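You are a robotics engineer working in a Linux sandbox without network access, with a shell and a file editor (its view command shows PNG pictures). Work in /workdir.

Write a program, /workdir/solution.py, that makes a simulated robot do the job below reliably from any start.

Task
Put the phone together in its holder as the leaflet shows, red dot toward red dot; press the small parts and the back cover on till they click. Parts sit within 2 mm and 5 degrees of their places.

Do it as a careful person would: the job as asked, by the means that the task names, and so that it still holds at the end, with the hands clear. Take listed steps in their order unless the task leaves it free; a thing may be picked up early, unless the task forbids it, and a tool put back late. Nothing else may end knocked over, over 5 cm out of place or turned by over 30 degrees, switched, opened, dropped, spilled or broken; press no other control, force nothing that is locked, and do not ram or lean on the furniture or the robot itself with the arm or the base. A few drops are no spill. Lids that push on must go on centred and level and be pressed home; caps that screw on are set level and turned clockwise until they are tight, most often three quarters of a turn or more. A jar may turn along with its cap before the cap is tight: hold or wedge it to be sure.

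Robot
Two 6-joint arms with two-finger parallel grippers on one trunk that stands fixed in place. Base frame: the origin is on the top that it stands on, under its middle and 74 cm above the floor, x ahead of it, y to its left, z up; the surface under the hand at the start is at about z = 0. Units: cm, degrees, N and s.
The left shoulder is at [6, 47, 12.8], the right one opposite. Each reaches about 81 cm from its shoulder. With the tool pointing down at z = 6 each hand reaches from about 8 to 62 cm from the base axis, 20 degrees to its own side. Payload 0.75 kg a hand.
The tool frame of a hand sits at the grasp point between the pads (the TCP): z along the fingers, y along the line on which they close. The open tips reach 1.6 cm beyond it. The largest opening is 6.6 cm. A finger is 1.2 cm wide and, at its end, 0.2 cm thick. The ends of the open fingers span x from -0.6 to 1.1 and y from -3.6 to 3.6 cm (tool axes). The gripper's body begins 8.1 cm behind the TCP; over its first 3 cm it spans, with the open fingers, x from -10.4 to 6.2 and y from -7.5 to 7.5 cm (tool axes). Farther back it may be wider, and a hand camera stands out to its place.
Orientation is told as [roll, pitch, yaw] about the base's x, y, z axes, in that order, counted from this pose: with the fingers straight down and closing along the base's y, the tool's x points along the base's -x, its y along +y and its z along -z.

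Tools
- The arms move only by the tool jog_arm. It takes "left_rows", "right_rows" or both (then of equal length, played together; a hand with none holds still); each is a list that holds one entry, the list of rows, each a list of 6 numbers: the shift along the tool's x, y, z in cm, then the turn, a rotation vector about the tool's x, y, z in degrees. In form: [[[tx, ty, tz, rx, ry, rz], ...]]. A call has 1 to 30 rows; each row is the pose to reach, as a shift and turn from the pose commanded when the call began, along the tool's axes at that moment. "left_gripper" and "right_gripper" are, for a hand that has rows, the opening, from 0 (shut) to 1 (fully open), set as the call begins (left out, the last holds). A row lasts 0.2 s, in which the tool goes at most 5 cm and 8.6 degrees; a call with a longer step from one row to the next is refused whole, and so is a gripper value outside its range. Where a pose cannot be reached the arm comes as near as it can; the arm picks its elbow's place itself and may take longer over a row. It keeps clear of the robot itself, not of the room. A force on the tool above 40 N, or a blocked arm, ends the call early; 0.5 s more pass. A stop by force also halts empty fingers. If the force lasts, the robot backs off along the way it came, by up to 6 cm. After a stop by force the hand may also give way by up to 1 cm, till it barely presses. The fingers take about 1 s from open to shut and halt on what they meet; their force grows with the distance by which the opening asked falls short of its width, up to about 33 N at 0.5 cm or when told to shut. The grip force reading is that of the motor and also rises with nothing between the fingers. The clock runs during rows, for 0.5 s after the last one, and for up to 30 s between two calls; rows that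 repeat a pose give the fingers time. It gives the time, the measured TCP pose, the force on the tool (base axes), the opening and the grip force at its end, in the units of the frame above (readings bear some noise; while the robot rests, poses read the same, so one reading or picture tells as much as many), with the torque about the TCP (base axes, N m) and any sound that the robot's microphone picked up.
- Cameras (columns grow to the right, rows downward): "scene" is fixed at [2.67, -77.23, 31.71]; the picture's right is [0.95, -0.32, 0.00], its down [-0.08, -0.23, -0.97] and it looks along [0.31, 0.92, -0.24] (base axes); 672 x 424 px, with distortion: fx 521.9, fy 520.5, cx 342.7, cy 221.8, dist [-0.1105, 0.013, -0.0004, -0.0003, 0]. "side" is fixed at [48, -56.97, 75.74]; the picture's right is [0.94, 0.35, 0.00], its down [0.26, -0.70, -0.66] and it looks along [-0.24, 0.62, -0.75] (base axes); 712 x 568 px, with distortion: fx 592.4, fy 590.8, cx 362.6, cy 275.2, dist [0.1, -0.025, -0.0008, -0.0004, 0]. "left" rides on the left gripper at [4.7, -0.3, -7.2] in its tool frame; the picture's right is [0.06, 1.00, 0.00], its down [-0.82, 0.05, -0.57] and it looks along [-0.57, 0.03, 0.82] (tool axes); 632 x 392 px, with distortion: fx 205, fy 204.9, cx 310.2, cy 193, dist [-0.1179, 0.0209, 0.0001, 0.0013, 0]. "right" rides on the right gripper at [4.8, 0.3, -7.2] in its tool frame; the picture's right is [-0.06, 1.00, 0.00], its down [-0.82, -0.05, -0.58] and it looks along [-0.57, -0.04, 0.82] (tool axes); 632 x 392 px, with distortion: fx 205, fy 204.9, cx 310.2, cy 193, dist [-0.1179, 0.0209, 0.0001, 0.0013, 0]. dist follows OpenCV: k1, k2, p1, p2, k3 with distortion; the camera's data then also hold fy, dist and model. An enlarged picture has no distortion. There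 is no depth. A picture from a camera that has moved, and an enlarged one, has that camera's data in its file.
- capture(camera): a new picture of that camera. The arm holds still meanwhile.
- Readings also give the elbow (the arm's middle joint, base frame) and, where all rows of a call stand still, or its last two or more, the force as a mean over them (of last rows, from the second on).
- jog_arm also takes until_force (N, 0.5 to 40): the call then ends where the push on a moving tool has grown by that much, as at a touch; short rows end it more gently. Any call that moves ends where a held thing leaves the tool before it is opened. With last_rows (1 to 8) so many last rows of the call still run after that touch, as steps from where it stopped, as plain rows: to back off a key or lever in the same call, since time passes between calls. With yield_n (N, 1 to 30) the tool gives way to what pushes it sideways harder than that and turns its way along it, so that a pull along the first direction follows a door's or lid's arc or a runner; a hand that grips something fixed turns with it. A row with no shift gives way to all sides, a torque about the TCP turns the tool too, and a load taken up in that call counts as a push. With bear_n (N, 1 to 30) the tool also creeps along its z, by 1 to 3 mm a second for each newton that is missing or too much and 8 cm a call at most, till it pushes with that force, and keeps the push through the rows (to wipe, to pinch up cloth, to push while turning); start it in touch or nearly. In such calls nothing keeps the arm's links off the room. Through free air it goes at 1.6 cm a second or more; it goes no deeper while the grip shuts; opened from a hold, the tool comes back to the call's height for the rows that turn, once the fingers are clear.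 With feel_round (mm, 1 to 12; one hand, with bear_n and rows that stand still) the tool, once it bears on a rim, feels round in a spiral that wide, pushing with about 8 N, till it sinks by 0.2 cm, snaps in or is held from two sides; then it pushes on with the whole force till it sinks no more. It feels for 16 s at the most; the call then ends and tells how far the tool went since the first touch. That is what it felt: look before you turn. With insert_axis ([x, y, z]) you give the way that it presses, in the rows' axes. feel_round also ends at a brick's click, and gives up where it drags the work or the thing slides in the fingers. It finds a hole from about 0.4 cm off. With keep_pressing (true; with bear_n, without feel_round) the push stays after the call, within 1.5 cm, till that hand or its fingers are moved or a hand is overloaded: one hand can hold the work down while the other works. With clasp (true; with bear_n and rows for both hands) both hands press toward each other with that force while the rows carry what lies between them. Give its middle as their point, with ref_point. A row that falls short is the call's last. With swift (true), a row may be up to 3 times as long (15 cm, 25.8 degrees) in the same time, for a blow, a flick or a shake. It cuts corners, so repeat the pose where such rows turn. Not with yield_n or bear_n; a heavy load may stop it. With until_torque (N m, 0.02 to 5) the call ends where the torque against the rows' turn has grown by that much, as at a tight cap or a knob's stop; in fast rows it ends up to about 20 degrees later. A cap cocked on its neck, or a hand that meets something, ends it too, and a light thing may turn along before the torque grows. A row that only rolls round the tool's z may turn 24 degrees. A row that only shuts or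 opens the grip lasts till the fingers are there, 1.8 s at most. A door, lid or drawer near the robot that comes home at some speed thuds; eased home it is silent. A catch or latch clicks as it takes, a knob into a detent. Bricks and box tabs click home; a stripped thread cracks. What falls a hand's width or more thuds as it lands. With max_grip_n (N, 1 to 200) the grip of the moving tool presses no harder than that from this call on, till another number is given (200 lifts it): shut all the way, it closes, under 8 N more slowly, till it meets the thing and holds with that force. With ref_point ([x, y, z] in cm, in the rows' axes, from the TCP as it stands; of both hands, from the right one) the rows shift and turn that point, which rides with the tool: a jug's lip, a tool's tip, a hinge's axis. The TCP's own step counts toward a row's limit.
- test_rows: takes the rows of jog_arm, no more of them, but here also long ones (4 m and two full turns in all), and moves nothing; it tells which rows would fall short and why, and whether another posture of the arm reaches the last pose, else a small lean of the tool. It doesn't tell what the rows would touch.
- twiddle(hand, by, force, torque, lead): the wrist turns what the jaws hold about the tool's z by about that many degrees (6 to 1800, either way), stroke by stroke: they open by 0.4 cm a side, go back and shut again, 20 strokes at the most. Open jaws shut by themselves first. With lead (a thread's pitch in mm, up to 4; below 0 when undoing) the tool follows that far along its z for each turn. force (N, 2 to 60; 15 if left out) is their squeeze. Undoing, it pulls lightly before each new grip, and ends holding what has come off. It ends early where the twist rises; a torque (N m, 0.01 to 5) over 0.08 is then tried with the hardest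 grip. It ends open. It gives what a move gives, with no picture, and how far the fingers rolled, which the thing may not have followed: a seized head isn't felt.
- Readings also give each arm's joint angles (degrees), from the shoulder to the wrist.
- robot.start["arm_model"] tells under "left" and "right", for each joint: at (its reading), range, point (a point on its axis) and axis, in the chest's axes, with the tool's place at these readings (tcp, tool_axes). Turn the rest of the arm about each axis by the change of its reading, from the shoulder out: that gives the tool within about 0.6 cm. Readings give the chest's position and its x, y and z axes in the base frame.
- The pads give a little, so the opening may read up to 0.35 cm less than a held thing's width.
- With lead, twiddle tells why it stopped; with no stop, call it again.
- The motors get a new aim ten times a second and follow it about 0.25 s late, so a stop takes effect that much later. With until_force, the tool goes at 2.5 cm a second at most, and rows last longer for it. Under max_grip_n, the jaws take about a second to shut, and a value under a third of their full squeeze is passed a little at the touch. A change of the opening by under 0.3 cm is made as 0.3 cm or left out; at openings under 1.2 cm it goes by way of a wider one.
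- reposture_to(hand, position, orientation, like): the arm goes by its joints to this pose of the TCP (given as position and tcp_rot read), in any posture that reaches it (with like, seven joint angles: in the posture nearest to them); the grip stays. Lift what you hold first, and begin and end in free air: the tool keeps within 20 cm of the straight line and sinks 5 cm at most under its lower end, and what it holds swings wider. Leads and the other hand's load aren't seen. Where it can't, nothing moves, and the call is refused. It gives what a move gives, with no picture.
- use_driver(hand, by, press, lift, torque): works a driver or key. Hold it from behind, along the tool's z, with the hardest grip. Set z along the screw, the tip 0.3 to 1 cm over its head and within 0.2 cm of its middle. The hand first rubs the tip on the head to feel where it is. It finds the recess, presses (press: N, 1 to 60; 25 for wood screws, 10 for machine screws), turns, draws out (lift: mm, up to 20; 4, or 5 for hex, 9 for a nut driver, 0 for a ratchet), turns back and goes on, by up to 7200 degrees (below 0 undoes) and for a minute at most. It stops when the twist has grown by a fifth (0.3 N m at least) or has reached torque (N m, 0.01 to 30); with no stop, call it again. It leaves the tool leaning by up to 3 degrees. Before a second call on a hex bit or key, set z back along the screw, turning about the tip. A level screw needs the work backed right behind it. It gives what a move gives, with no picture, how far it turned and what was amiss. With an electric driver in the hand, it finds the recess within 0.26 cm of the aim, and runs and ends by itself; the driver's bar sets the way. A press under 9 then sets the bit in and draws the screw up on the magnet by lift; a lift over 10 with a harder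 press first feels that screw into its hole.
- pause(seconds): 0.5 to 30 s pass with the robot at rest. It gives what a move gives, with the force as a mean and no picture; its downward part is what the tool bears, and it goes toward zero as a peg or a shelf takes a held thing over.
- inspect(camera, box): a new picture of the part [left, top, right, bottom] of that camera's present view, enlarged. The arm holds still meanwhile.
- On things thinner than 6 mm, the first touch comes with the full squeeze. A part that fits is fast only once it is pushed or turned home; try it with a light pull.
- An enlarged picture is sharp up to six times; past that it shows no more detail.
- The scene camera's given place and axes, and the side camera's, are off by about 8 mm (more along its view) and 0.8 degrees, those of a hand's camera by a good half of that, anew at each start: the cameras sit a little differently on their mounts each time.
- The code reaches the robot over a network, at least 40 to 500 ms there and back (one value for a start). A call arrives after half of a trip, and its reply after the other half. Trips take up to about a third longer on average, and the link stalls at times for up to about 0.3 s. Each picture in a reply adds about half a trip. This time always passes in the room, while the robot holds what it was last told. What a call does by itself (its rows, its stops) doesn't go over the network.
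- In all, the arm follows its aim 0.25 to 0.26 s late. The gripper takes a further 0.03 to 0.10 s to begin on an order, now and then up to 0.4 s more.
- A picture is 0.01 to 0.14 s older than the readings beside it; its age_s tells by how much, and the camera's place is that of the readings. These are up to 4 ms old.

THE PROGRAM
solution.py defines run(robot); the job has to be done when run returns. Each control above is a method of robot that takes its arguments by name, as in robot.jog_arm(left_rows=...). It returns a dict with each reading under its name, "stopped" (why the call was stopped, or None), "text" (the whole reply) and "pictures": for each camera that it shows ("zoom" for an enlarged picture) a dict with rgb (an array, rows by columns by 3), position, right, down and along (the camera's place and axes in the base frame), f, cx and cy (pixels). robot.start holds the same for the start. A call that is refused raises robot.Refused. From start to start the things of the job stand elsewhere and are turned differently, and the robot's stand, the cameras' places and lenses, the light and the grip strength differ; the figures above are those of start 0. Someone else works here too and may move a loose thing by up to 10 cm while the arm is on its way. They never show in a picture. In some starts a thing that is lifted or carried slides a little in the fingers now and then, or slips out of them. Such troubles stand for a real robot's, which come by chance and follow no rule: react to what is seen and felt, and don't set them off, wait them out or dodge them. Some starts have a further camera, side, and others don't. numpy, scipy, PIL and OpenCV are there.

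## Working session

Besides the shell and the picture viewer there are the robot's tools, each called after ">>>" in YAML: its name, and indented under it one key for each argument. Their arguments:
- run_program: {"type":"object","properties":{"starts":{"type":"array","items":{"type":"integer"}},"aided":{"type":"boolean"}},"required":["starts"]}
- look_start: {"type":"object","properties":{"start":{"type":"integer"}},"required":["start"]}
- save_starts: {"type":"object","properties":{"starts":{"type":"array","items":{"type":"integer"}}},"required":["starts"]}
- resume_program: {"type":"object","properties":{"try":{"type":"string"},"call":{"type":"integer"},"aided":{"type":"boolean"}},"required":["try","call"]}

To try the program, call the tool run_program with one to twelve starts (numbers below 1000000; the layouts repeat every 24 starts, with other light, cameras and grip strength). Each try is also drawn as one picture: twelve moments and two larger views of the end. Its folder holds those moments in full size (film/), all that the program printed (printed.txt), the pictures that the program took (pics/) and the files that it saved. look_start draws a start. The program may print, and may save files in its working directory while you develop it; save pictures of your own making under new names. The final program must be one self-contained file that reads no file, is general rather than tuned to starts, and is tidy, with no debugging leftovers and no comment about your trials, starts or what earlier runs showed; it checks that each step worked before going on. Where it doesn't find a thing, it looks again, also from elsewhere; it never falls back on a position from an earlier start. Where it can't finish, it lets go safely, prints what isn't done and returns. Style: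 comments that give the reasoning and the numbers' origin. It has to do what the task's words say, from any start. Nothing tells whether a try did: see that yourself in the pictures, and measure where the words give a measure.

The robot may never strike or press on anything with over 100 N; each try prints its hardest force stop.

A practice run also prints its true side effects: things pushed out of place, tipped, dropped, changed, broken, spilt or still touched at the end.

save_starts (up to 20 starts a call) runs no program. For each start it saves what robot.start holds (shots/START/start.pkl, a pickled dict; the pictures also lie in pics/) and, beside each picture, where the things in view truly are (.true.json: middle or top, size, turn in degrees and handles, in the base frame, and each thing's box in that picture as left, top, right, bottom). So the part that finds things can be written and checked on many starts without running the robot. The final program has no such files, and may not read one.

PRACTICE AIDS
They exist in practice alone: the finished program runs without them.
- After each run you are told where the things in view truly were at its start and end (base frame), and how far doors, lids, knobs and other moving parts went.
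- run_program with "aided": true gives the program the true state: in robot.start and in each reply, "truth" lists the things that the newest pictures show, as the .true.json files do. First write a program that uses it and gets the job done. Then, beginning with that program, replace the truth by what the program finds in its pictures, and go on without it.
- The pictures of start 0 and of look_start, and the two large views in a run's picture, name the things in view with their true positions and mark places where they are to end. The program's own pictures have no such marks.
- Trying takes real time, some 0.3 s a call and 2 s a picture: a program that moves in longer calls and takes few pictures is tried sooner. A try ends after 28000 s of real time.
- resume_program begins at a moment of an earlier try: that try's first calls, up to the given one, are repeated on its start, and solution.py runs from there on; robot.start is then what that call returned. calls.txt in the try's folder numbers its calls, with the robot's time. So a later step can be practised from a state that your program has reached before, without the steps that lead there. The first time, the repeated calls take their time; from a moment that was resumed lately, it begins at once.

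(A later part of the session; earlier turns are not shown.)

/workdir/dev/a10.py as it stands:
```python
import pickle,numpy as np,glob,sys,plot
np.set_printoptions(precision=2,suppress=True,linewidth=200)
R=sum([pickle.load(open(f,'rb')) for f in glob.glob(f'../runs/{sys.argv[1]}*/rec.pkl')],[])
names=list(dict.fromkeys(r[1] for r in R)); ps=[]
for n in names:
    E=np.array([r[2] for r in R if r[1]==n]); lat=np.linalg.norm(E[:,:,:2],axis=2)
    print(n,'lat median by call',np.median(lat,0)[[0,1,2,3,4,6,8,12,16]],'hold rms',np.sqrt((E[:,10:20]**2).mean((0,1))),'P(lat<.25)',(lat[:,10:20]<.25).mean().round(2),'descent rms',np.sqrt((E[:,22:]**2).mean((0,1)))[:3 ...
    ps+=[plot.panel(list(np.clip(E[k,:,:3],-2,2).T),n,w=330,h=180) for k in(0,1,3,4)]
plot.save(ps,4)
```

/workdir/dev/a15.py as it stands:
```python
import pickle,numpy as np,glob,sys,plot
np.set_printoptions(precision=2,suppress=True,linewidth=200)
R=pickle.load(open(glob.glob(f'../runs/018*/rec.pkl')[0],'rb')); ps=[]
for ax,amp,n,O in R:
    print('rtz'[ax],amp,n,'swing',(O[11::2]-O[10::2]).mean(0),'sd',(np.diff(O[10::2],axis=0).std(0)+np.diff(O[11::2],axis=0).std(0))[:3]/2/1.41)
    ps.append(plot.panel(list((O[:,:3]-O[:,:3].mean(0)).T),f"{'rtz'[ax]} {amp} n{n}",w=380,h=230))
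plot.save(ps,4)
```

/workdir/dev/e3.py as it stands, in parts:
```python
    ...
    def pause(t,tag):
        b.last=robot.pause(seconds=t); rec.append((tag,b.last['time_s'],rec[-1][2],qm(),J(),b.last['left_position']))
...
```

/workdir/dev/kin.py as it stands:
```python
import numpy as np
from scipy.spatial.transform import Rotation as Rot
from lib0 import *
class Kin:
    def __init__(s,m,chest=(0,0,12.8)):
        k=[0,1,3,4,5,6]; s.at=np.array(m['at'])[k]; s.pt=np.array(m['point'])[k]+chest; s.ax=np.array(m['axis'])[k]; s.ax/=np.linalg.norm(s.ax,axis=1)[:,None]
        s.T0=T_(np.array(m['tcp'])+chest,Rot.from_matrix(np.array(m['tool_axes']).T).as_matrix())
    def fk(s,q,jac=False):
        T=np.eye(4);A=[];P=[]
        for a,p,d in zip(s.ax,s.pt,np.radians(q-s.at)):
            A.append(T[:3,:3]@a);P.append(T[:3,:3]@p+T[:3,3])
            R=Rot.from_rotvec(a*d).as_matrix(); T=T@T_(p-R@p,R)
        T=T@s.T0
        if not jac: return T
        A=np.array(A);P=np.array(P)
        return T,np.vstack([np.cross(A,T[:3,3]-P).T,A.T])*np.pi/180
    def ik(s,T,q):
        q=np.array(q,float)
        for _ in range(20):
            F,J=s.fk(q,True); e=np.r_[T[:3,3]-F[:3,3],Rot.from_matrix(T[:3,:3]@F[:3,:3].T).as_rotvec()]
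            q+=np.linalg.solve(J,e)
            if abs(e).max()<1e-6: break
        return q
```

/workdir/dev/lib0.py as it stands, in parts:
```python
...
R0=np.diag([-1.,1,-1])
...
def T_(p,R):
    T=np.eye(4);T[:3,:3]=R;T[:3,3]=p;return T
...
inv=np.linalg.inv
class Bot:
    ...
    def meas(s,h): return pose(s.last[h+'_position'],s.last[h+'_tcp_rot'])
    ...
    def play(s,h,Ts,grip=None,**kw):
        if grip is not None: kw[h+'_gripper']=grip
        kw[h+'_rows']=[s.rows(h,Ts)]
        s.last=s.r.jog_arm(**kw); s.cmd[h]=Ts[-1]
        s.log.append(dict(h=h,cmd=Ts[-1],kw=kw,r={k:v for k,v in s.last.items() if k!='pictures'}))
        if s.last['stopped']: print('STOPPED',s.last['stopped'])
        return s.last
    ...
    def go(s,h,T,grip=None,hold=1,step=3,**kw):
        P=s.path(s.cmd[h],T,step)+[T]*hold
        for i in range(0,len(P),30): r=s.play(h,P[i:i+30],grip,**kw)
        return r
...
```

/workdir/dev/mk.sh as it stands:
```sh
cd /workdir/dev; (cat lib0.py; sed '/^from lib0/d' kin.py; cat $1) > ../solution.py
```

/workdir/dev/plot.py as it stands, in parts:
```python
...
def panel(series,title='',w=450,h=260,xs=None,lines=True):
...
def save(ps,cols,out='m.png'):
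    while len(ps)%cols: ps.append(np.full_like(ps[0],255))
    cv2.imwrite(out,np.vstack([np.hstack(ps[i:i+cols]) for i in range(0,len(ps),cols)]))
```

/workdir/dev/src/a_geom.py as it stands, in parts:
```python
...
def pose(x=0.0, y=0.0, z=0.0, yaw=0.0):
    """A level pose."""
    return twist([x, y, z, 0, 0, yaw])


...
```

>>> run_program:
  starts: [0]

```text
start 0: the program ran to its end; ended at 620 s after 434 calls; force stops 0; side effects: none; picture: runs/018_start0/film.png
truly, at the start (base frame, cm): phone frame middle [28.1, 29.3, 1.8], turned -79.0 degrees; main board middle [36.6, 37.7, 1.5], turned -79.0 degrees; charging board middle [33.8, -10.2, 1.6], turned -84.0 degrees; phone battery middle [25.6, -30.5, 1.6], turned -84.0 degrees; large camera middle [38.1, 30.3, 1.6], turned -79.0 degrees; small camera middle [39.1, 24.8, 1.6], turned -79.0 degrees; loudspeaker middle [32.0, -15.8, 1.6], turned -84.0 degrees; vibration motor middle [36.8, -15.3, 1.6], turned -84.0 degrees; board shield middle [37.8, -25.9, 1.4], turned -84.0 degrees; connector strip middle [33.0, -26.3, 1.3], turned -84.0 degrees; back cover middle [24.2, -16.8, 1.5], turned -84.0 degrees; blue parts board middle [30.3, -21.4, 0.7], turned -84.0 degrees; blue parts board middle [33.2, 30.4, 0.7], turned -79.0 degrees; leaflet middle [62.0, 4.0, 13.3], turned -87.0 degrees
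truly, at the end (base frame, cm): phone frame middle [28.1, 29.3, 1.8], turned -79.0 degrees; main board middle [36.6, 37.7, 1.5], turned -79.0 degrees; charging board middle [33.8, -10.2, 1.6], turned -84.0 degrees; phone battery middle [25.6, -30.5, 1.6], turned -84.0 degrees; large camera middle [38.1, 30.3, 1.6], turned -79.0 degrees; small camera middle [39.1, 24.8, 1.6], turned -79.0 degrees; loudspeaker middle [32.0, -15.8, 1.6], turned -84.0 degrees; vibration motor middle [36.8, -15.3, 1.6], turned -84.0 degrees; board shield middle [37.8, -25.9, 1.4], turned -84.0 degrees; connector strip middle [33.0, -26.3, 1.3], turned -84.0 degrees; back cover middle [24.2, -16.8, 1.5], turned -84.0 degrees; blue parts board middle [30.3, -21.4, 0.7], turned -84.0 degrees; blue parts board middle [33.2, 30.4, 0.7], turned -79.0 degrees; leaflet middle [62.0, 4.0, 13.3], turned -87.0 degrees
```

```bash
cd /workdir/dev; python3 a15.py
```

```text
r 0.3 1 swing [-0.47 -0.06  0.76  0.12  0.05  0.02] sd [0.39 0.07 0.46]
r 0.8 1 swing [ 4.18 -0.11  8.34 -0.72 -0.33  0.  ] sd [0.53 0.11 0.69]
r 0.8 6 swing [ 4.45 -0.12  8.27 -0.7  -0.3   0.  ] sd [0.4  0.11 0.48]
r 0.3 6 swing [-0.34 -0.06  0.77  0.09  0.05  0.  ] sd [0.25 0.09 0.4 ]
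t 0.3 1 swing [-0.01 -0.    0.02  0.    0.    0.  ] sd [0.19 0.05 0.2 ]
t 0.8 1 swing [ 0.02  3.11 -0.01  0.01  0.02 -0.03] sd [0.19 0.5  0.19]
t 0.8 6 swing [-0.07  2.9  -0.02  0.04  0.04 -0.08] sd [0.32 0.53 0.39]
t 0.3 6 swing [ 0.02 -0.    0.    0.01 -0.01  0.  ] sd [0.15 0.04 0.09]
z 0.3 1 swing [-0.97  0.    0.13  0.26  0.13  0.03] sd [0.44 0.09 0.33]
z 0.8 1 swing [-2.83  0.04  1.32  0.73  0.38  0.01] sd [0.42 0.12 0.79]
z 0.8 6 swing [-2.77  0.1   1.85  0.77  0.38  0.08] sd [0.46 0.11 0.86]
z 0.3 6 swing [-1.38  0.07  0.02  0.35  0.15  0.04] sd [0.36 0.11 0.33]
```

```bash
cd /workdir/dev; cat > e13.py <<'E'
def run(robot):
    b=Bot(robot); rec=[]; rng=np.random.default_rng(1); raw=[]
    B=np.array([.33,.6,.15]); B6=np.array([.33,.85,.6,.15,.15,.2])
    CFG={'i5':dict(m='i',k=.5),'q':dict(m='q',k=.5,boost=.15),'r':dict(m='r',rho=.6,c=.15,k=.6,g=.3),
         'r2':dict(m='r',rho=.8,c=.25,k=.5,g=.15),'w':dict(m='w',rho=.6,c=.12,k=.6,g=.2,wig=0),'ww':dict(m='w',rho=.6,c=.12,k=.6,g=.2,wig=1.5)}
    for h,sg in(('left',1),('right',-1)):
        K=Kin(robot.start['arm_model'][h])
        J=lambda:np.array(b.last[h+'_joint angles'])[[0,1,3,4,5,6]]
        qm=lambda:K.ik(b.meas(h),J())
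        o='right' if h=='left' else 'left'
        b.go(o,pose([30,-40*sg,22],[0,0,0]))
        P0=np.array([28,3,11]) if h=='left' else np.array([25,-25,11]); P=list(P0+[0,0,3.])
        b.last=robot.reposture_to(hand=h,position=P,orientation=[0,0,0]); b.cmd[h]=pose(P,[0,0,0])
        for rep in range(3):
          for name,c in CFG.items():
            g=P0+rng.normal(size=3)*1.; qg=K.ik(pose(g,[0,0,0]),J()); Jg=K.fk(qg,True)[1]; Ji=np.linalg.inv(Jg)[:,:3]
            sj=np.array([0,1.1*Jg[2,1],-.47,0,-.05,0]); s=Jg[:3]@sj; u=g+s; R=Rot.from_rotvec(Jg[3:]@sj).as_matrix()@R0
            b.go(h,T_(u+[0,0,2],R),step=1,hold=0); b.go(h,T_(u,R),step=.3,hold=0); E=[]; k=[0,2,4]; I=np.zeros(3); I6=np.zeros(6)
            for i in range(32):
                if i>=20: g=g-[0,0,.03]
                p=np.array(b.last[h+'_position']); e=g-p; q=qm()
                E.append(np.r_[e*10,b.last[h+'_tcp_rot']]); d=np.linalg.solve(Jg[:3][:,k],e)
                x=(K.ik(b.cmd[h],q)-q-sj)
                if c['m']=='i': u=u+np.clip(c['k']*e,-.2,.2)
                if c['m']=='q': u=u+np.linalg.solve(Ji[k],c['k']*d+c['boost']*B*np.tanh(d/.05)*np.clip(1.5-1.5*np.sign(d)*x[k]/B,.3,2))
                if c['m']=='r':
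                    I=np.where(I*d>0,I,I*.5)+c['g']*np.clip(d,-.2,.2)
                    u=p+s+np.linalg.solve(Ji[k],c['k']*d+B*c['rho']*np.tanh(d/c['c'])+I)
                Ts=[T_(u,R)]
                if c['m']=='w':
                    d=K.ik(pose(g,[0,0,0]),q)-q; d=d-np.linalg.solve(Jg,np.r_[0,0,0,np.clip(Jg[3:]@d,-.005,.005)])*.0
                    I6=np.where(I6*d>0,I6,I6*.5)+c['g']*np.clip(d,-.2,.2)
                    uq=q+sj+c['k']*d+B6*c['rho']*np.tanh(d/c['c'])+I6; Ts=[K.fk(uq)]
                    if c['wig']: Ts=[K.fk(uq+[0,0,0,0,0,c['wig']])]+Ts
                b.play(h,Ts); raw.append((h,name,u,p,b.last[h+'_position'],K.ik(Ts[-1],q),q,qm()))
            rec.append((h,name,np.array(E)))
    pickle.dump(rec,open('rec.pkl','wb')); pickle.dump(raw,open('raw.pkl','wb'))
E
sh mk.sh e13.py
```

```text
(no output)
```

>>> run_program:
  starts: [0]

```text
start 0: the program ran to its end; ended at 1242 s after 1228 calls; force stops 0; side effects: none; picture: runs/019_start0/film.png
truly, at the start (base frame, cm): phone frame middle [28.1, 29.3, 1.8], turned -79.0 degrees; main board middle [36.6, 37.7, 1.5], turned -79.0 degrees; charging board middle [33.8, -10.2, 1.6], turned -84.0 degrees; phone battery middle [25.6, -30.5, 1.6], turned -84.0 degrees; large camera middle [38.1, 30.3, 1.6], turned -79.0 degrees; small camera middle [39.1, 24.8, 1.6], turned -79.0 degrees; loudspeaker middle [32.0, -15.8, 1.6], turned -84.0 degrees; vibration motor middle [36.8, -15.3, 1.6], turned -84.0 degrees; board shield middle [37.8, -25.9, 1.4], turned -84.0 degrees; connector strip middle [33.0, -26.3, 1.3], turned -84.0 degrees; back cover middle [24.2, -16.8, 1.5], turned -84.0 degrees; blue parts board middle [30.3, -21.4, 0.7], turned -84.0 degrees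; blue parts board middle [33.2, 30.4, 0.7], turned -79.0 degrees; leaflet middle [62.0, 4.0, 13.3], turned -87.0 degrees
truly, at the end (base frame, cm): phone frame middle [28.1, 29.3, 1.8], turned -79.0 degrees; main board middle [36.6, 37.7, 1.5], turned -79.0 degrees; charging board middle [33.8, -10.2, 1.6], turned -84.0 degrees; phone battery middle [25.6, -30.5, 1.6], turned -84.0 degrees; large camera middle [38.1, 30.3, 1.6], turned -79.0 degrees; small camera middle [39.1, 24.8, 1.6], turned -79.0 degrees; loudspeaker middle [32.0, -15.8, 1.6], turned -84.0 degrees; vibration motor middle [36.8, -15.3, 1.6], turned -84.0 degrees; board shield middle [37.8, -25.9, 1.4], turned -84.0 degrees; connector strip middle [33.0, -26.3, 1.3], turned -84.0 degrees; back cover middle [24.2, -16.8, 1.5], turned -84.0 degrees; blue parts board middle [30.3, -21.4, 0.7], turned -84.0 degrees; blue parts board middle [33.2, 30.4, 0.7], turned -79.0 degrees
```

```bash
cd /workdir/dev; python3 a10.py 019
```

```text
i5 lat median by call [1.92 1.69 1.25 0.78 0.63 0.97 1.4  0.78 1.09] hold rms [0.72 0.99 1.68 0.28 0.17 0.17] P(lat<.25) 0.05 descent rms [0.62 1.03 1.86]
q lat median by call [2.06 0.88 0.59 0.68 0.83 1.03 0.98 0.69 0.33] hold rms [0.48 0.5  0.63 0.19 0.14 0.11] P(lat<.25) 0.15 descent rms [0.39 0.5  0.83]
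r lat median by call [2.12 0.94 0.62 0.55 0.79 0.74 0.79 0.47 0.16] hold rms [0.26 0.37 1.31 0.24 0.12 0.1 ] P(lat<.25) 0.48 descent rms [0.26 0.4  0.94]
r2 lat median by call [2.24 1.73 1.49 1.34 1.41 1.3  0.98 0.54 0.67] hold rms [0.47 0.7  1.16 0.29 0.13 0.16] P(lat<.25) 0.07 descent rms [0.3  0.42 0.93]
w lat median by call [2.03 1.07 1.28 1.09 1.21 0.82 0.89 0.74 0.36] hold rms [0.36 0.56 0.72 0.15 0.09 0.11] P(lat<.25) 0.08 descent rms [0.45 0.48 0.63]
ww lat median by call [1.64 0.87 0.88 1.21 0.93 0.76 0.6  0.57 0.54] hold rms [0.36 0.46 0.59 0.13 0.13 0.31] P(lat<.25) 0.23 descent rms [0.48 0.48 0.63]
```

View /workdir/dev/m.png

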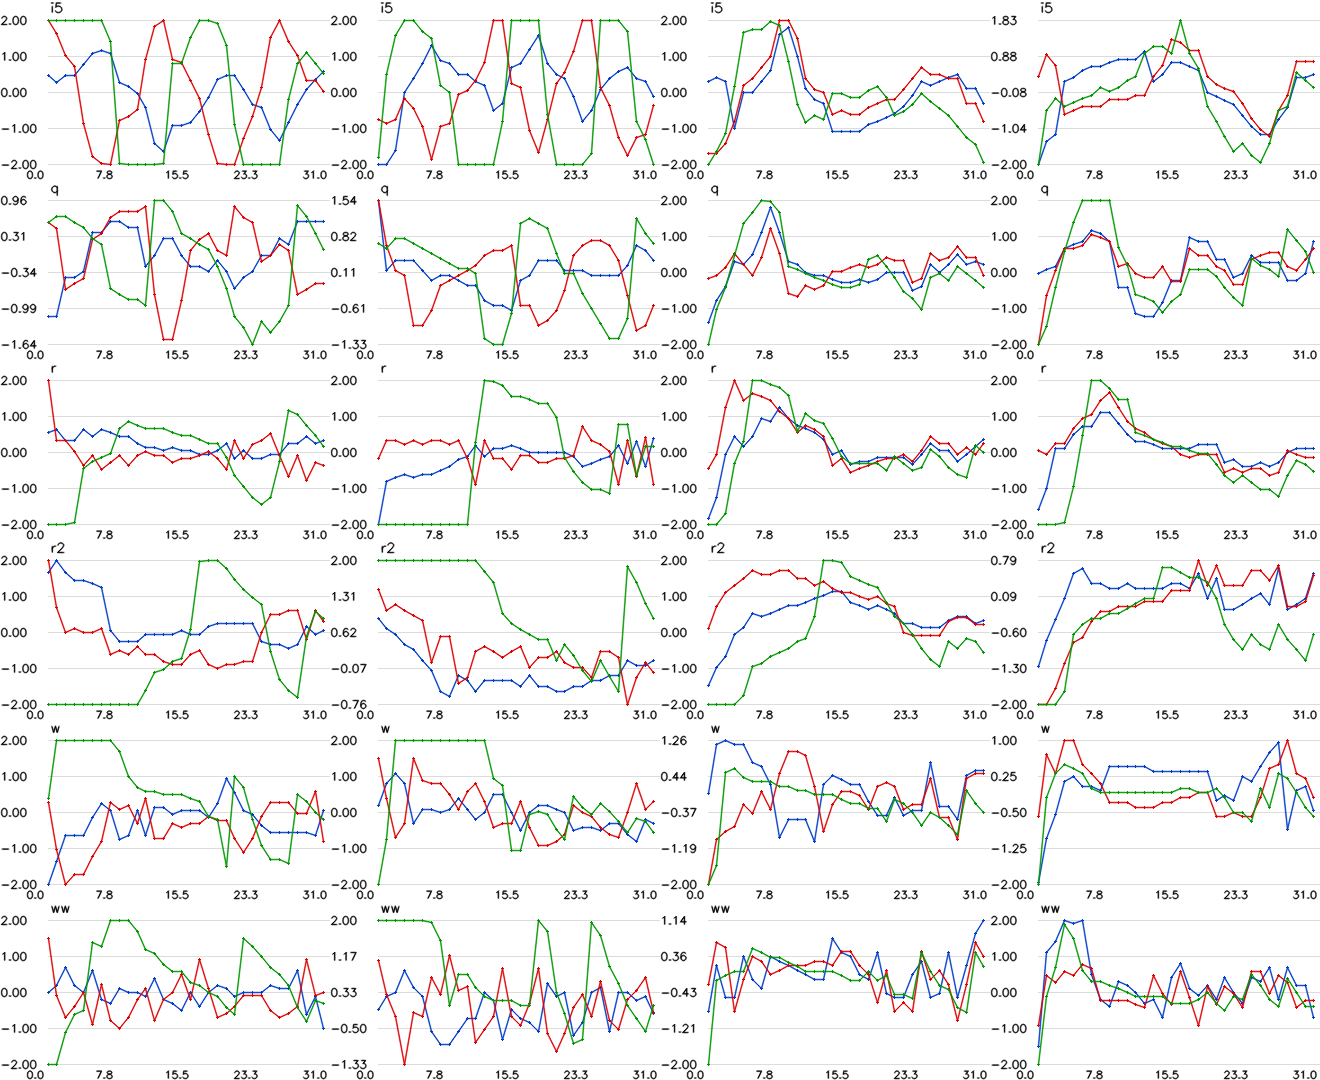

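```bash
cd /workdir/dev; cat > a16.py <<'E'
import pickle,numpy as np,glob,sys,plot
np.set_printoptions(precision=2,suppress=True,linewidth=200)
R=pickle.load(open(glob.glob(f'../runs/015*/rec.pkl')[0],'rb'))
j=np.array([r[0] for r in R]);d=np.array([r[1] for r in R]);Y=np.array([r[4] for r in R]);F=np.array([r[6] for r in R]);dF=np.diff(F,axis=0,prepend=F[:1])
M=np.array([r[7] for r in R]);dM=np.diff(M,axis=0,prepend=M[:1])
for jj in(0,1,2,5):
    m=(j==jj)&(abs(d)>.08); c=d[m]@Y[m]/(d[m]@d[m]); se=(Y[m]-np.outer(d[m],c)).std(0)/np.sqrt(d[m]@d[m])
    cf=d[m]@dF[m]/(d[m]@d[m]); cm=d[m]@dM[m]/(d[m]@d[m])
    print(jj,m.sum(),'dq/du',c,'se',se,'dF/du',cf,'res',(dF[m]-np.outer(d[m],cf)).std(0),'dM/du',cm)
m=abs(d)<.003; print('quiet dF',dF[m].std(0),dM[m].std(0))
from kin import *
S=pickle.load(open(f'../shots/0/start.pkl','rb')); K=Kin(S['arm_model']['left']); q=K.ik(pose([28,3,14],[0,0,0]),[60,30,70,0,80,60]); T,J=K.fk(q,True)
print(q); print(J*np.array([10,10,10,57.3,57.3,57.3])[:,None])
W=np.c_[F,M]; tau=W@np.vstack([J[:3]/100,J[3:]])*57.3
X=np.array([r[3] for r in R])-Y
ps=[plot.panel([tau[:,i]],f'tau{i} vs u-q',xs=X[:,i],lines=False,w=480,h=330) for i in range(6)]
plot.save(ps,3)
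for i in range(6): print(i,np.polyfit(X[:,i],tau[:,i],1),np.corrcoef(X[:,i],tau[:,i])[0,1], 'next dq vs tau',np.corrcoef(Y[1:,i],tau[:-1,i])[0,1])
E
python3 a16.py
```

```text
0 75 dq/du [ 0.08 -0.04  0.05  0.03 -0.08  0.07] se [0.02 0.02 0.04 0.03 0.08 0.04] dF/du [ 0.79 -0.03  0.06] res [1.16 2.08 1.02] dM/du [-0.    0.01 -0.03]
1 66 dq/du [-0.    0.02  0.03  0.03 -0.23  0.01] se [0.01 0.03 0.05 0.02 0.12 0.03] dF/du [-1.2   1.18  1.05] res [1.44 2.46 1.05] dM/du [0.02 0.   0.03]
2 72 dq/du [ 0.03  0.02  0.39 -0.02 -0.65  0.01] se [0.01 0.02 0.06 0.02 0.11 0.03] dF/du [ 4.97 -9.64  3.49] res [1.28 2.53 1.06] dM/du [0.07 0.04 0.01]
5 88 dq/du [-0.01 -0.02  0.03  0.02 -0.01  0.15] se [0.01 0.01 0.03 0.02 0.06 0.03] dF/du [ 0.03  0.22 -0.25] res [1.2  2.02 0.94] dM/du [-0.   -0.01 -0.06]
quiet dF [0.71 0.9  0.77] [0.03 0.03 0.03]
[63.42 27.91 66.98  0.04 85.13 63.37]
[[-7.68  0.09 -1.76 -3.11 -1.56  0.  ]
 [-3.84 -0.19  3.52 -1.55  3.12  0.  ]
 [-0.   -8.59 -5.22  0.    0.   -0.  ]
 [ 0.    0.89  0.89 -0.45  0.89  0.  ]
 [ 0.    0.45  0.45  0.89  0.45 -0.  ]
 [-1.    0.    0.    0.09 -0.    1.  ]]
0 [-0.48  0.  ] -0.23384889941617829 next dq vs tau -0.10354156840922177
1 [-0.21 -0.16] -0.09759035712358595 next dq vs tau 0.031051485571948232
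2 [-0.25 -0.16] -0.0790964556478077 next dq vs tau -0.2827630820560855
3 [-0.09 -0.02] -0.0702522953477882 next dq vs tau 0.02215436957450772
4 [-0.88  0.11] -0.5283120474031098 next dq vs tau -0.08254340208281938
5 [-0.05 -0.  ] -0.2862174706303424 next dq vs tau -0.114619283097433
```

```bash
cd /workdir/dev; cat > e14.py <<'E'
def run(robot):
    b=Bot(robot); rec=[]; rng=np.random.default_rng(1); h='left'
    K=Kin(robot.start['arm_model'][h])
    J=lambda:np.array(b.last[h+'_joint angles'])[[0,1,3,4,5,6]]
    qm=lambda:K.ik(b.meas(h),J())
    b.go('right',pose([30,-40,22],[0,0,0]))
    P=[28,3,14]
    b.last=robot.reposture_to(hand=h,position=P,orientation=[0,0,0]); b.cmd[h]=pose(P,[0,0,0])
    u0=K.ik(b.cmd[h],J()); u=u0.copy()
    for i in range(6): b.play(h,[K.fk(u0+.02*(k%2)*np.ones(6)) for k in range(1,31)])
    for wig in (0,1,3):
      for j,a in ((1,.0001),(1,.3),(2,.2),(4,.4)):
        for i in range(60):
            v=u0.copy(); v[j]+=a*(1 if i%2 else -1); q=qm(); p=np.array(b.last['left_position'])
            b.play(h,[K.fk(v+[0,0,0,0,0,wig]),K.fk(v)])
            rec.append((wig,j,a,1 if i%2 else -1,qm()-q,np.array(b.last['left_position'])-p,b.last['left_contact_force']))
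    pickle.dump(rec,open('rec.pkl','wb'))
E
sh mk.sh e14.py; cat > a17.py <<'E'
import pickle,numpy as np,glob,sys,plot
np.set_printoptions(precision=2,suppress=True,linewidth=200)
R=pickle.load(open(glob.glob(f'../runs/020*/rec.pkl')[0],'rb'))
for k in range(0,len(R),60):
    A=R[k+8:k+60]; s=np.array([r[3] for r in A])[:,None]; Y=np.array([r[4] for r in A])*s; P=np.array([r[5] for r in A])*s*10; F=np.array([r[6] for r in A])*s
    print(A[0][:3],'dq',Y.mean(0),'sd',Y.std(0),'dp sd',P.std(0),'F',F.mean(0),F.std(0))
E
```

```text
(no output)
```

>>> run_program:
  starts: [0]

```text
start 0: the program ran to its end; ended at 860 s after 728 calls; force stops 0; side effects: none; picture: runs/020_start0/film.png
truly, at the start (base frame, cm): phone frame middle [28.1, 29.3, 1.8], turned -79.0 degrees; main board middle [36.6, 37.7, 1.5], turned -79.0 degrees; charging board middle [33.8, -10.2, 1.6], turned -84.0 degrees; phone battery middle [25.6, -30.5, 1.6], turned -84.0 degrees; large camera middle [38.1, 30.3, 1.6], turned -79.0 degrees; small camera middle [39.1, 24.8, 1.6], turned -79.0 degrees; loudspeaker middle [32.0, -15.8, 1.6], turned -84.0 degrees; vibration motor middle [36.8, -15.3, 1.6], turned -84.0 degrees; board shield middle [37.8, -25.9, 1.4], turned -84.0 degrees; connector strip middle [33.0, -26.3, 1.3], turned -84.0 degrees; back cover middle [24.2, -16.8, 1.5], turned -84.0 degrees; blue parts board middle [30.3, -21.4, 0.7], turned -84.0 degrees; blue parts board middle [33.2, 30.4, 0.7], turned -79.0 degrees; leaflet middle [62.0, 4.0, 13.3], turned -87.0 degrees
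truly, at the end (base frame, cm): phone frame middle [28.1, 29.3, 1.8], turned -79.0 degrees; main board middle [36.6, 37.7, 1.5], turned -79.0 degrees; charging board middle [33.8, -10.2, 1.6], turned -84.0 degrees; phone battery middle [25.6, -30.5, 1.6], turned -84.0 degrees; large camera middle [38.1, 30.3, 1.6], turned -79.0 degrees; small camera middle [39.1, 24.8, 1.6], turned -79.0 degrees; loudspeaker middle [32.0, -15.8, 1.6], turned -84.0 degrees; vibration motor middle [36.8, -15.3, 1.6], turned -84.0 degrees; board shield middle [37.8, -25.9, 1.4], turned -84.0 degrees; connector strip middle [33.0, -26.3, 1.3], turned -84.0 degrees; back cover middle [24.2, -16.8, 1.5], turned -84.0 degrees; blue parts board middle [30.3, -21.4, 0.7], turned -84.0 degrees; blue parts board middle [33.2, 30.4, 0.7], turned -79.0 degrees; leaflet middle [62.0, 4.0, 13.3], turned -87.0 degrees
```

```bash
cd /workdir/dev; python3 a17.py
```

```text
(0, 1, 0.0001) dq [-0. -0.  0. -0. -0. -0.] sd [0.   0.   0.01 0.   0.01 0.  ] dp sd [0.02 0.02 0.03] F [-0.16  0.13  0.07] [0.52 0.48 0.62]
(0, 1, 0.3) dq [ 0.01 -0.01  0.06 -0.   -0.1   0.  ] sd [0.02 0.04 0.17 0.04 0.38 0.04] dp sd [0.54 0.95 0.78] F [-0.51  1.05  0.06] [1.23 2.49 0.86]
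(0, 2, 0.2) dq [ 0.    0.01  0.08  0.   -0.41  0.01] sd [0.02 0.06 0.18 0.03 0.16 0.02] dp sd [0.26 0.43 0.78] F [ 1.35 -2.91  1.15] [0.87 1.2  0.63]
(0, 4, 0.4) dq [-0.   -0.   -0.   -0.    0.7  -0.01] sd [0.02 0.04 0.11 0.06 0.32 0.05] dp sd [0.5  0.92 0.39] F [-0.03  0.31 -0.12] [1.3  2.21 0.93]
(1, 1, 0.0001) dq [-0.   -0.   -0.01  0.02  0.01  0.02] sd [0.02 0.04 0.1  0.09 0.25 0.17] dp sd [0.39 0.69 0.36] F [ 0.1  -0.15  0.01] [1.06 2.08 0.87]
(1, 1, 0.3) dq [ 0.01  0.01  0.02  0.01 -0.06 -0.02] sd [0.03 0.05 0.13 0.13 0.3  0.16] dp sd [0.56 0.74 0.48] F [-0.54  1.08  0.2 ] [1.17 2.42 0.91]
(1, 2, 0.2) dq [ 0.01  0.01  0.06 -0.04 -0.02  0.04] sd [0.02 0.04 0.14 0.07 0.28 0.13] dp sd [0.44 0.93 0.64] F [ 0.58 -1.04  0.47] [1.14 2.17 0.82]
(1, 4, 0.4) dq [ 0.   -0.   -0.01 -0.01  0.77 -0.01] sd [0.02 0.05 0.1  0.07 0.29 0.15] dp sd [0.47 0.92 0.39] F [-0.05  0.14 -0.2 ] [1.19 2.08 0.92]
(3, 1, 0.0001) dq [ 0.    0.   -0.01  0.01  0.1  -0.03] sd [0.02 0.03 0.08 0.08 0.24 0.21] dp sd [0.45 0.74 0.36] F [-0.4   0.53 -0.12] [1.03 2.07 0.8 ]
(3, 1, 0.3) dq [ 0.01 -0.01  0.03 -0.    0.04 -0.07] sd [0.02 0.05 0.13 0.09 0.25 0.2 ] dp sd [0.44 0.77 0.51] F [-0.79  1.53  0.13] [1.09 2.17 0.77]
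(3, 2, 0.2) dq [-0.    0.01  0.02  0.05  0.09  0.  ] sd [0.02 0.03 0.1  0.12 0.2  0.21] dp sd [0.43 0.75 0.54] F [ 0.34 -0.69  0.52] [1.01 1.76 0.74]
(3, 4, 0.4) dq [ 0.   -0.01  0.01  0.01  0.79 -0.07] sd [0.02 0.05 0.11 0.11 0.26 0.19] dp sd [0.51 0.76 0.4 ] F [ 0.18 -0.27  0.04] [1.07 1.8  0.75]
```

```bash
cd /workdir/dev; cat > e15.py <<'E'
def run(robot):
    b=Bot(robot); rec=[]; rng=np.random.default_rng(1); B6=np.array([.33,.85,.6,.15,.15,.2])
    for h,sg in(('left',1),('right',-1)):
        K=Kin(robot.start['arm_model'][h])
        J=lambda:np.array(b.last[h+'_joint angles'])[[0,1,3,4,5,6]]
        qm=lambda:K.ik(b.meas(h),J())
        o='right' if h=='left' else 'left'
        b.go(o,pose([30,-40*sg,22],[0,0,0]))
        P=[28,3,11] if h=='left' else [25,-25,11]
        b.last=robot.reposture_to(hand=h,position=P,orientation=[0,0,0]); b.cmd[h]=pose(P,[0,0,0])
        q0=K.ik(b.cmd[h],J()); Jg=K.fk(q0,True)[1]; sj=np.array([0,1.1*Jg[2,1],-.47,0,-.05,0])
        for i in range(90):
            q=qm(); x=rng.uniform(-.8,.8,6)*B6+np.clip(.2*(q0-q),-.2,.2); b.play(h,[K.fk(q+sj+x)]); row=[b.last]
            for k in range(3): b.last=robot.pause(seconds=1.5 if k else .5); row.append(b.last)
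            rec.append((h,x,q,[(r['time_s'],r[h+'_position'],r[h+'_tcp_rot'],r[h+'_contact_force'],r[h+'_torque']) for r in row],Jg))
    pickle.dump(rec,open('rec.pkl','wb'))
E
sh mk.sh e15.py; cat > a18.py <<'E'
import pickle,numpy as np,glob,sys,plot
np.set_printoptions(precision=3,suppress=True,linewidth=200)
R=pickle.load(open(glob.glob(f'../runs/021*/rec.pkl')[0],'rb')); ps=[]
for h in('left','right'):
    A=[r for r in R if r[0]==h][5:]; Jg=A[0][4]; t=Jg[:3,0]/np.linalg.norm(Jg[:3,0]); r_=np.cross([0,0,1],t); r_*=-np.sign(r_@Jg[:3,4]); Bm=np.array([r_,t,[0,0,1]])
    P=np.array([[k[1] for k in r[3]] for r in A])@Bm.T*10; T=np.array([[k[0] for k in r[3]] for r in A]); F=np.array([[k[3] for k in r[3]] for r in A])@Bm.T; M=np.array([[k[4] for k in r[3]] for r in A])@Bm.T
    V=(P[:,3]-P[:,1])/(T[:,3]-T[:,1])[:,None]; Fm=F[:,2:].mean(1); Mm=M[:,2:].mean(1); X=np.array([r[1] for r in A])
    print(h,'v sd',V.std(0),'F sd',Fm.std(0),'mean',Fm.mean(0),'M sd',Mm.std(0),'first',(P[:,1]-P[:,0]).std(0))
    for nm,Z in(('F',Fm),('FM',np.c_[Fm,Mm]),('x',X),('xF',np.c_[X,Fm])):
        Z=np.c_[Z,np.ones(len(Z))]; c=np.linalg.lstsq(Z,V,rcond=None)[0]; print(nm,'res',(V-Z@c).std(0)); 
        if nm in'Fx': print(c.T)
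    Z=np.c_[X,np.ones(len(X))]; c=np.linalg.lstsq(Z,Fm,rcond=None)[0]; print('F~x',c.T,(Fm-Z@c).std(0))
E
```

```text
(no output)
```

>>> run_program:
  starts: [0]

```text
start 0: the program ran to its end; ended at 1191 s after 724 calls; force stops 0; side effects: none; picture: runs/021_start0/film.png
truly, at the start (base frame, cm): phone frame middle [28.1, 29.3, 1.8], turned -79.0 degrees; main board middle [36.6, 37.7, 1.5], turned -79.0 degrees; charging board middle [33.8, -10.2, 1.6], turned -84.0 degrees; phone battery middle [25.6, -30.5, 1.6], turned -84.0 degrees; large camera middle [38.1, 30.3, 1.6], turned -79.0 degrees; small camera middle [39.1, 24.8, 1.6], turned -79.0 degrees; loudspeaker middle [32.0, -15.8, 1.6], turned -84.0 degrees; vibration motor middle [36.8, -15.3, 1.6], turned -84.0 degrees; board shield middle [37.8, -25.9, 1.4], turned -84.0 degrees; connector strip middle [33.0, -26.3, 1.3], turned -84.0 degrees; back cover middle [24.2, -16.8, 1.5], turned -84.0 degrees; blue parts board middle [30.3, -21.4, 0.7], turned -84.0 degrees; blue parts board middle [33.2, 30.4, 0.7], turned -79.0 degrees; leaflet middle [62.0, 4.0, 13.3], turned -87.0 degrees
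truly, at the end (base frame, cm): phone frame middle [28.1, 29.3, 1.8], turned -79.0 degrees; main board middle [36.6, 37.7, 1.5], turned -79.0 degrees; charging board middle [33.8, -10.2, 1.6], turned -84.0 degrees; phone battery middle [25.6, -30.5, 1.6], turned -84.0 degrees; large camera middle [38.1, 30.3, 1.6], turned -79.0 degrees; small camera middle [39.1, 24.8, 1.6], turned -79.0 degrees; loudspeaker middle [32.0, -15.8, 1.6], turned -84.0 degrees; vibration motor middle [36.8, -15.3, 1.6], turned -84.0 degrees; board shield middle [37.8, -25.9, 1.4], turned -84.0 degrees; connector strip middle [33.0, -26.3, 1.3], turned -84.0 degrees; back cover middle [24.2, -16.8, 1.5], turned -84.0 degrees; blue parts board middle [30.3, -21.4, 0.7], turned -84.0 degrees; blue parts board middle [33.2, 30.4, 0.7], turned -79.0 degrees
```

```bash
cd /workdir/dev; python3 a18.py
```

```text
left v sd [0.073 0.043 0.097] F sd [2.306 0.325 0.569] mean [ 0.046 -0.081 -0.042] M sd [0.02  0.038 0.028] first [0.355 0.15  0.199]
F res [0.04  0.04  0.057]
[[-0.02   0.012 -0.054  0.016]
 [-0.001 -0.029  0.024 -0.006]
 [ 0.008  0.032 -0.142  0.023]]
FM res [0.037 0.037 0.057]
x res [0.046 0.026 0.045]
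[[-0.094  0.039 -0.183 -0.156 -0.064 -0.002 -0.012]
 [ 0.205  0.012  0.004  0.084  0.041 -0.032  0.006]
 [-0.03  -0.166 -0.23   0.004 -0.027  0.034 -0.014]]
xF res [0.029 0.025 0.032]
F~x [[ 2.029 -4.202  2.821  3.798  0.265 -0.69   0.387]
 [-0.584 -0.034 -0.048  0.565 -0.655  0.356 -0.026]
 [ 0.421  0.558  1.052  0.964  0.317  0.235  0.175]] [1.434 0.295 0.433]
right v sd [0.084 0.044 0.076] F sd [1.411 0.431 0.725] mean [ 0.22   0.07  -0.205] M sd [0.024 0.038 0.026] first [0.232 0.152 0.171]
F res [0.042 0.038 0.039]
[[-0.04  -0.005 -0.072  0.002]
 [ 0.001 -0.048  0.008  0.002]
 [-0.017 -0.007 -0.087  0.007]]
FM res [0.039 0.036 0.039]
x res [0.039 0.033 0.035]
[[ 0.022 -0.012 -0.266 -0.065 -0.083 -0.007  0.008]
 [ 0.162  0.007  0.019 -0.034  0.094 -0.041 -0.006]
 [ 0.009 -0.092 -0.213  0.001 -0.045  0.001  0.023]]
xF res [0.03  0.03  0.028]
F~x [[-0.016 -2.156  2.379  0.828 -0.488 -0.317  0.313]
 [-0.681  0.15  -0.136  0.926 -1.335  0.317  0.159]
 [-0.26   1.181  1.463  0.211  0.301  0.352 -0.219]] [0.764 0.385 0.426]
```

```bash
cd /workdir/dev; cat > a19.py <<'E'
import pickle,numpy as np,plot,glob
np.set_printoptions(precision=2,suppress=True,linewidth=200)
R=pickle.load(open('../runs/019_start0/raw.pkl','rb')); ps=[]
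for name,k in(('r',1),('r2',1),('q',0),('i5',0)):
    A=[r for r in R if r[0]=='left' and r[1]==name][32*k:32*k+32]; U=np.array([r[5] for r in A]); N=np.array([r[7] for r in A]); s=np.array([0,-.95,-.47,0,-.05,0])
    ps+=[plot.panel([(U-s-N.mean(0))[:,i],(N-N.mean(0))[:,i]],f'{name} j{i} aim blue q red',w=380,h=240) for i in (0,1,2,4)]
plot.save(ps,4)
E
python3 a19.py
```

```text
(no output)
```

View /workdir/dev/m.png

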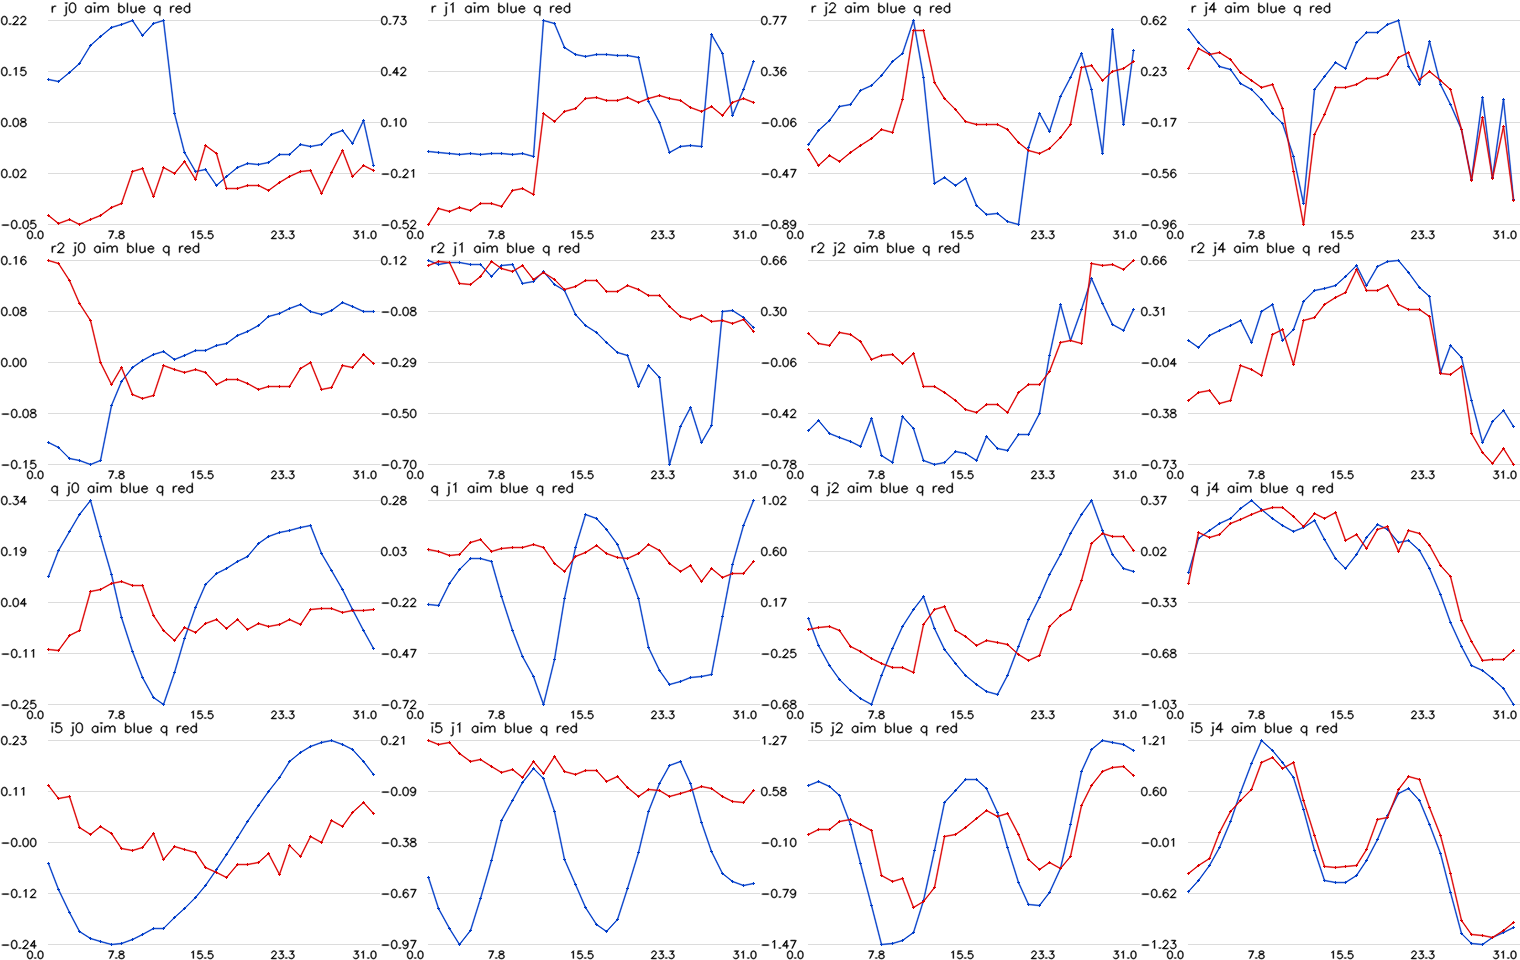

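```bash
cd /workdir/dev; cat > e16.py <<'E'
def run(robot):
    b=Bot(robot); rec=[]; rng=np.random.default_rng(1); raw=[]
    B=np.array([.3,.55,.15]); B6=np.array([.33,.75,.55,.15,.15,.2])
    CFG={'a':dict(pre=.7,k=.6,boost=.12,relax=.7,ex=.5),'b':dict(pre=.5,k=.6,boost=.2,relax=.8,ex=.5),'c':dict(pre=.8,k=.4,boost=.08,relax=.7,ex=.3),
         'd':dict(pre=.7,k=.8,boost=.12,relax=1,ex=.6),'e':dict(pre=.6,k=.4,boost=.15,relax=.5,ex=.2)}
    for h,sg in(('left',1),('right',-1)):
        K=Kin(robot.start['arm_model'][h])
        J=lambda:np.array(b.last[h+'_joint angles'])[[0,1,3,4,5,6]]
        qm=lambda:K.ik(b.meas(h),J())
        o='right' if h=='left' else 'left'
        b.go(o,pose([30,-40*sg,22],[0,0,0]))
        P0=np.array([28,3,11]) if h=='left' else np.array([25,-25,11]); P=list(P0+[0,0,3.])
        b.last=robot.reposture_to(hand=h,position=P,orientation=[0,0,0]); b.cmd[h]=pose(P,[0,0,0])
        for rep in range(4):
          for name,c in CFG.items():
            g=P0+rng.normal(size=3)*1.5; qg=K.ik(pose(g,[0,0,0]),J()); Jg=K.fk(qg,True)[1]; Ji=np.linalg.inv(Jg)[:,:3]
            sj=np.array([0,1.1*Jg[2,1],-.47,0,-.05,0]); b.go(h,K.fk(qg+sj),step=1,hold=0); E=[]; k=[0,2,4]; J3=Jg[:3][:,k]
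            for i in range(32):
                if i>=20: g=g-[0,0,.03]
                p=np.array(b.last[h+'_position']); e=g-p; q=qm()
                E.append(np.r_[e*10,b.last[h+'_tcp_rot']])
                if i<2:
                    d=qg-q; b.go(h,K.fk(qg+sj+.85*B6*np.tanh(d/.2)),step=.4,hold=0); continue
                if i==2: x=np.clip((K.ik(b.cmd[h],q)-q-sj)[k],-B,B); slid=np.zeros(3,bool)
                else:
                    mv=np.linalg.solve(J3,p-pl); x=x-mv; slid=(abs(mv)>[.025,.06,.08])&(mv*x>-.02); x=np.where(slid,np.sign(mv)*B*.9,np.clip(x,-1.3*B,1.3*B))
                d=np.linalg.solve(J3,e); d2=d[1]
                d[2]=np.linalg.lstsq(J3[:2][:,[0,2]],e[:2]-J3[:2,1]*np.clip(d2,-.3,.3)*(c['ex'] if slid[1] and x[1]*d2>0 else .1),rcond=None)[0][1]
                sn=np.sign(d); act=abs(d)>[.015,.04,.04]
                xt=np.where(act,sn*np.maximum(sn*x+c['boost']*B*~slid,c['pre']*B)+c['k']*np.clip(d,-.3,.3),x*c['relax'])
                u=b.cmd[h].copy(); u[:3,3]+=np.linalg.solve(Ji[k],xt-x); x=xt; pl=p
                b.play(h,[u]); raw.append((h,name,u,p,b.last[h+'_position'],K.ik(u,q),q,qm()))
            rec.append((h,name,np.array(E)))
    pickle.dump(rec,open('rec.pkl','wb')); pickle.dump(raw,open('raw.pkl','wb'))
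E
sh mk.sh e16.py; sed -i 's/for k in(0,1,3,4)/for k in(0,1,4,5)/' a10.py
```

```text
(no output)
```

>>> run_program:
  starts: [0]

```text
start 0: the program ran to its end; ended at 1259 s after 1324 calls; force stops 0; side effects: none; picture: runs/022_start0/film.png
truly, at the start (base frame, cm): phone frame middle [28.1, 29.3, 1.8], turned -79.0 degrees; main board middle [36.6, 37.7, 1.5], turned -79.0 degrees; charging board middle [33.8, -10.2, 1.6], turned -84.0 degrees; phone battery middle [25.6, -30.5, 1.6], turned -84.0 degrees; large camera middle [38.1, 30.3, 1.6], turned -79.0 degrees; small camera middle [39.1, 24.8, 1.6], turned -79.0 degrees; loudspeaker middle [32.0, -15.8, 1.6], turned -84.0 degrees; vibration motor middle [36.8, -15.3, 1.6], turned -84.0 degrees; board shield middle [37.8, -25.9, 1.4], turned -84.0 degrees; connector strip middle [33.0, -26.3, 1.3], turned -84.0 degrees; back cover middle [24.2, -16.8, 1.5], turned -84.0 degrees; blue parts board middle [30.3, -21.4, 0.7], turned -84.0 degrees; blue parts board middle [33.2, 30.4, 0.7], turned -79.0 degrees; leaflet middle [62.0, 4.0, 13.3], turned -87.0 degrees
truly, at the end (base frame, cm): phone frame middle [28.1, 29.3, 1.8], turned -79.0 degrees; main board middle [36.6, 37.7, 1.5], turned -79.0 degrees; charging board middle [33.8, -10.2, 1.6], turned -84.0 degrees; phone battery middle [25.6, -30.5, 1.6], turned -84.0 degrees; large camera middle [38.1, 30.3, 1.6], turned -79.0 degrees; small camera middle [39.1, 24.8, 1.6], turned -79.0 degrees; loudspeaker middle [32.0, -15.8, 1.6], turned -84.0 degrees; vibration motor middle [36.8, -15.3, 1.6], turned -84.0 degrees; board shield middle [37.8, -25.9, 1.4], turned -84.0 degrees; connector strip middle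 [33.0, -26.3, 1.3], turned -84.0 degrees; back cover middle [24.2, -16.8, 1.5], turned -84.0 degrees; blue parts board middle [30.3, -21.4, 0.7], turned -84.0 degrees; blue parts board middle [33.2, 30.4, 0.7], turned -79.0 degrees
```

```bash
cd /workdir/dev; python3 a10.py 022
```

```text
a lat median by call [3.27 0.51 1.09 0.75 0.79 1.54 2.62 3.41 3.1 ] hold rms [2.02 3.   3.74 0.3  0.21 0.13] P(lat<.25) 0.01 descent rms [3.14 2.98 6.5 ]
b lat median by call [3.76 1.28 1.32 0.97 0.8  1.25 0.87 3.36 4.08] hold rms [2.47 2.9  3.32 0.36 0.28 0.12] P(lat<.25) 0.02 descent rms [2.76 3.36 4.97]
c lat median by call [2.98 0.81 0.9  1.03 0.91 0.66 1.47 1.22 1.83] hold rms [1.69 1.74 3.25 0.24 0.2  0.21] P(lat<.25) 0.08 descent rms [3.21 3.6  2.5 ]
d lat median by call [4.14 1.64 1.32 0.76 0.58 1.41 1.95 1.72 2.21] hold rms [1.96 2.3  3.36 0.26 0.21 0.19] P(lat<.25) 0.11 descent rms [2.16 2.69 4.18]
e lat median by call [2.69 1.26 0.57 0.55 0.9  1.   1.7  2.68 3.61] hold rms [1.81 2.53 2.91 0.32 0.2  0.19] P(lat<.25) 0.0 descent rms [2.64 3.23 3.92]
```

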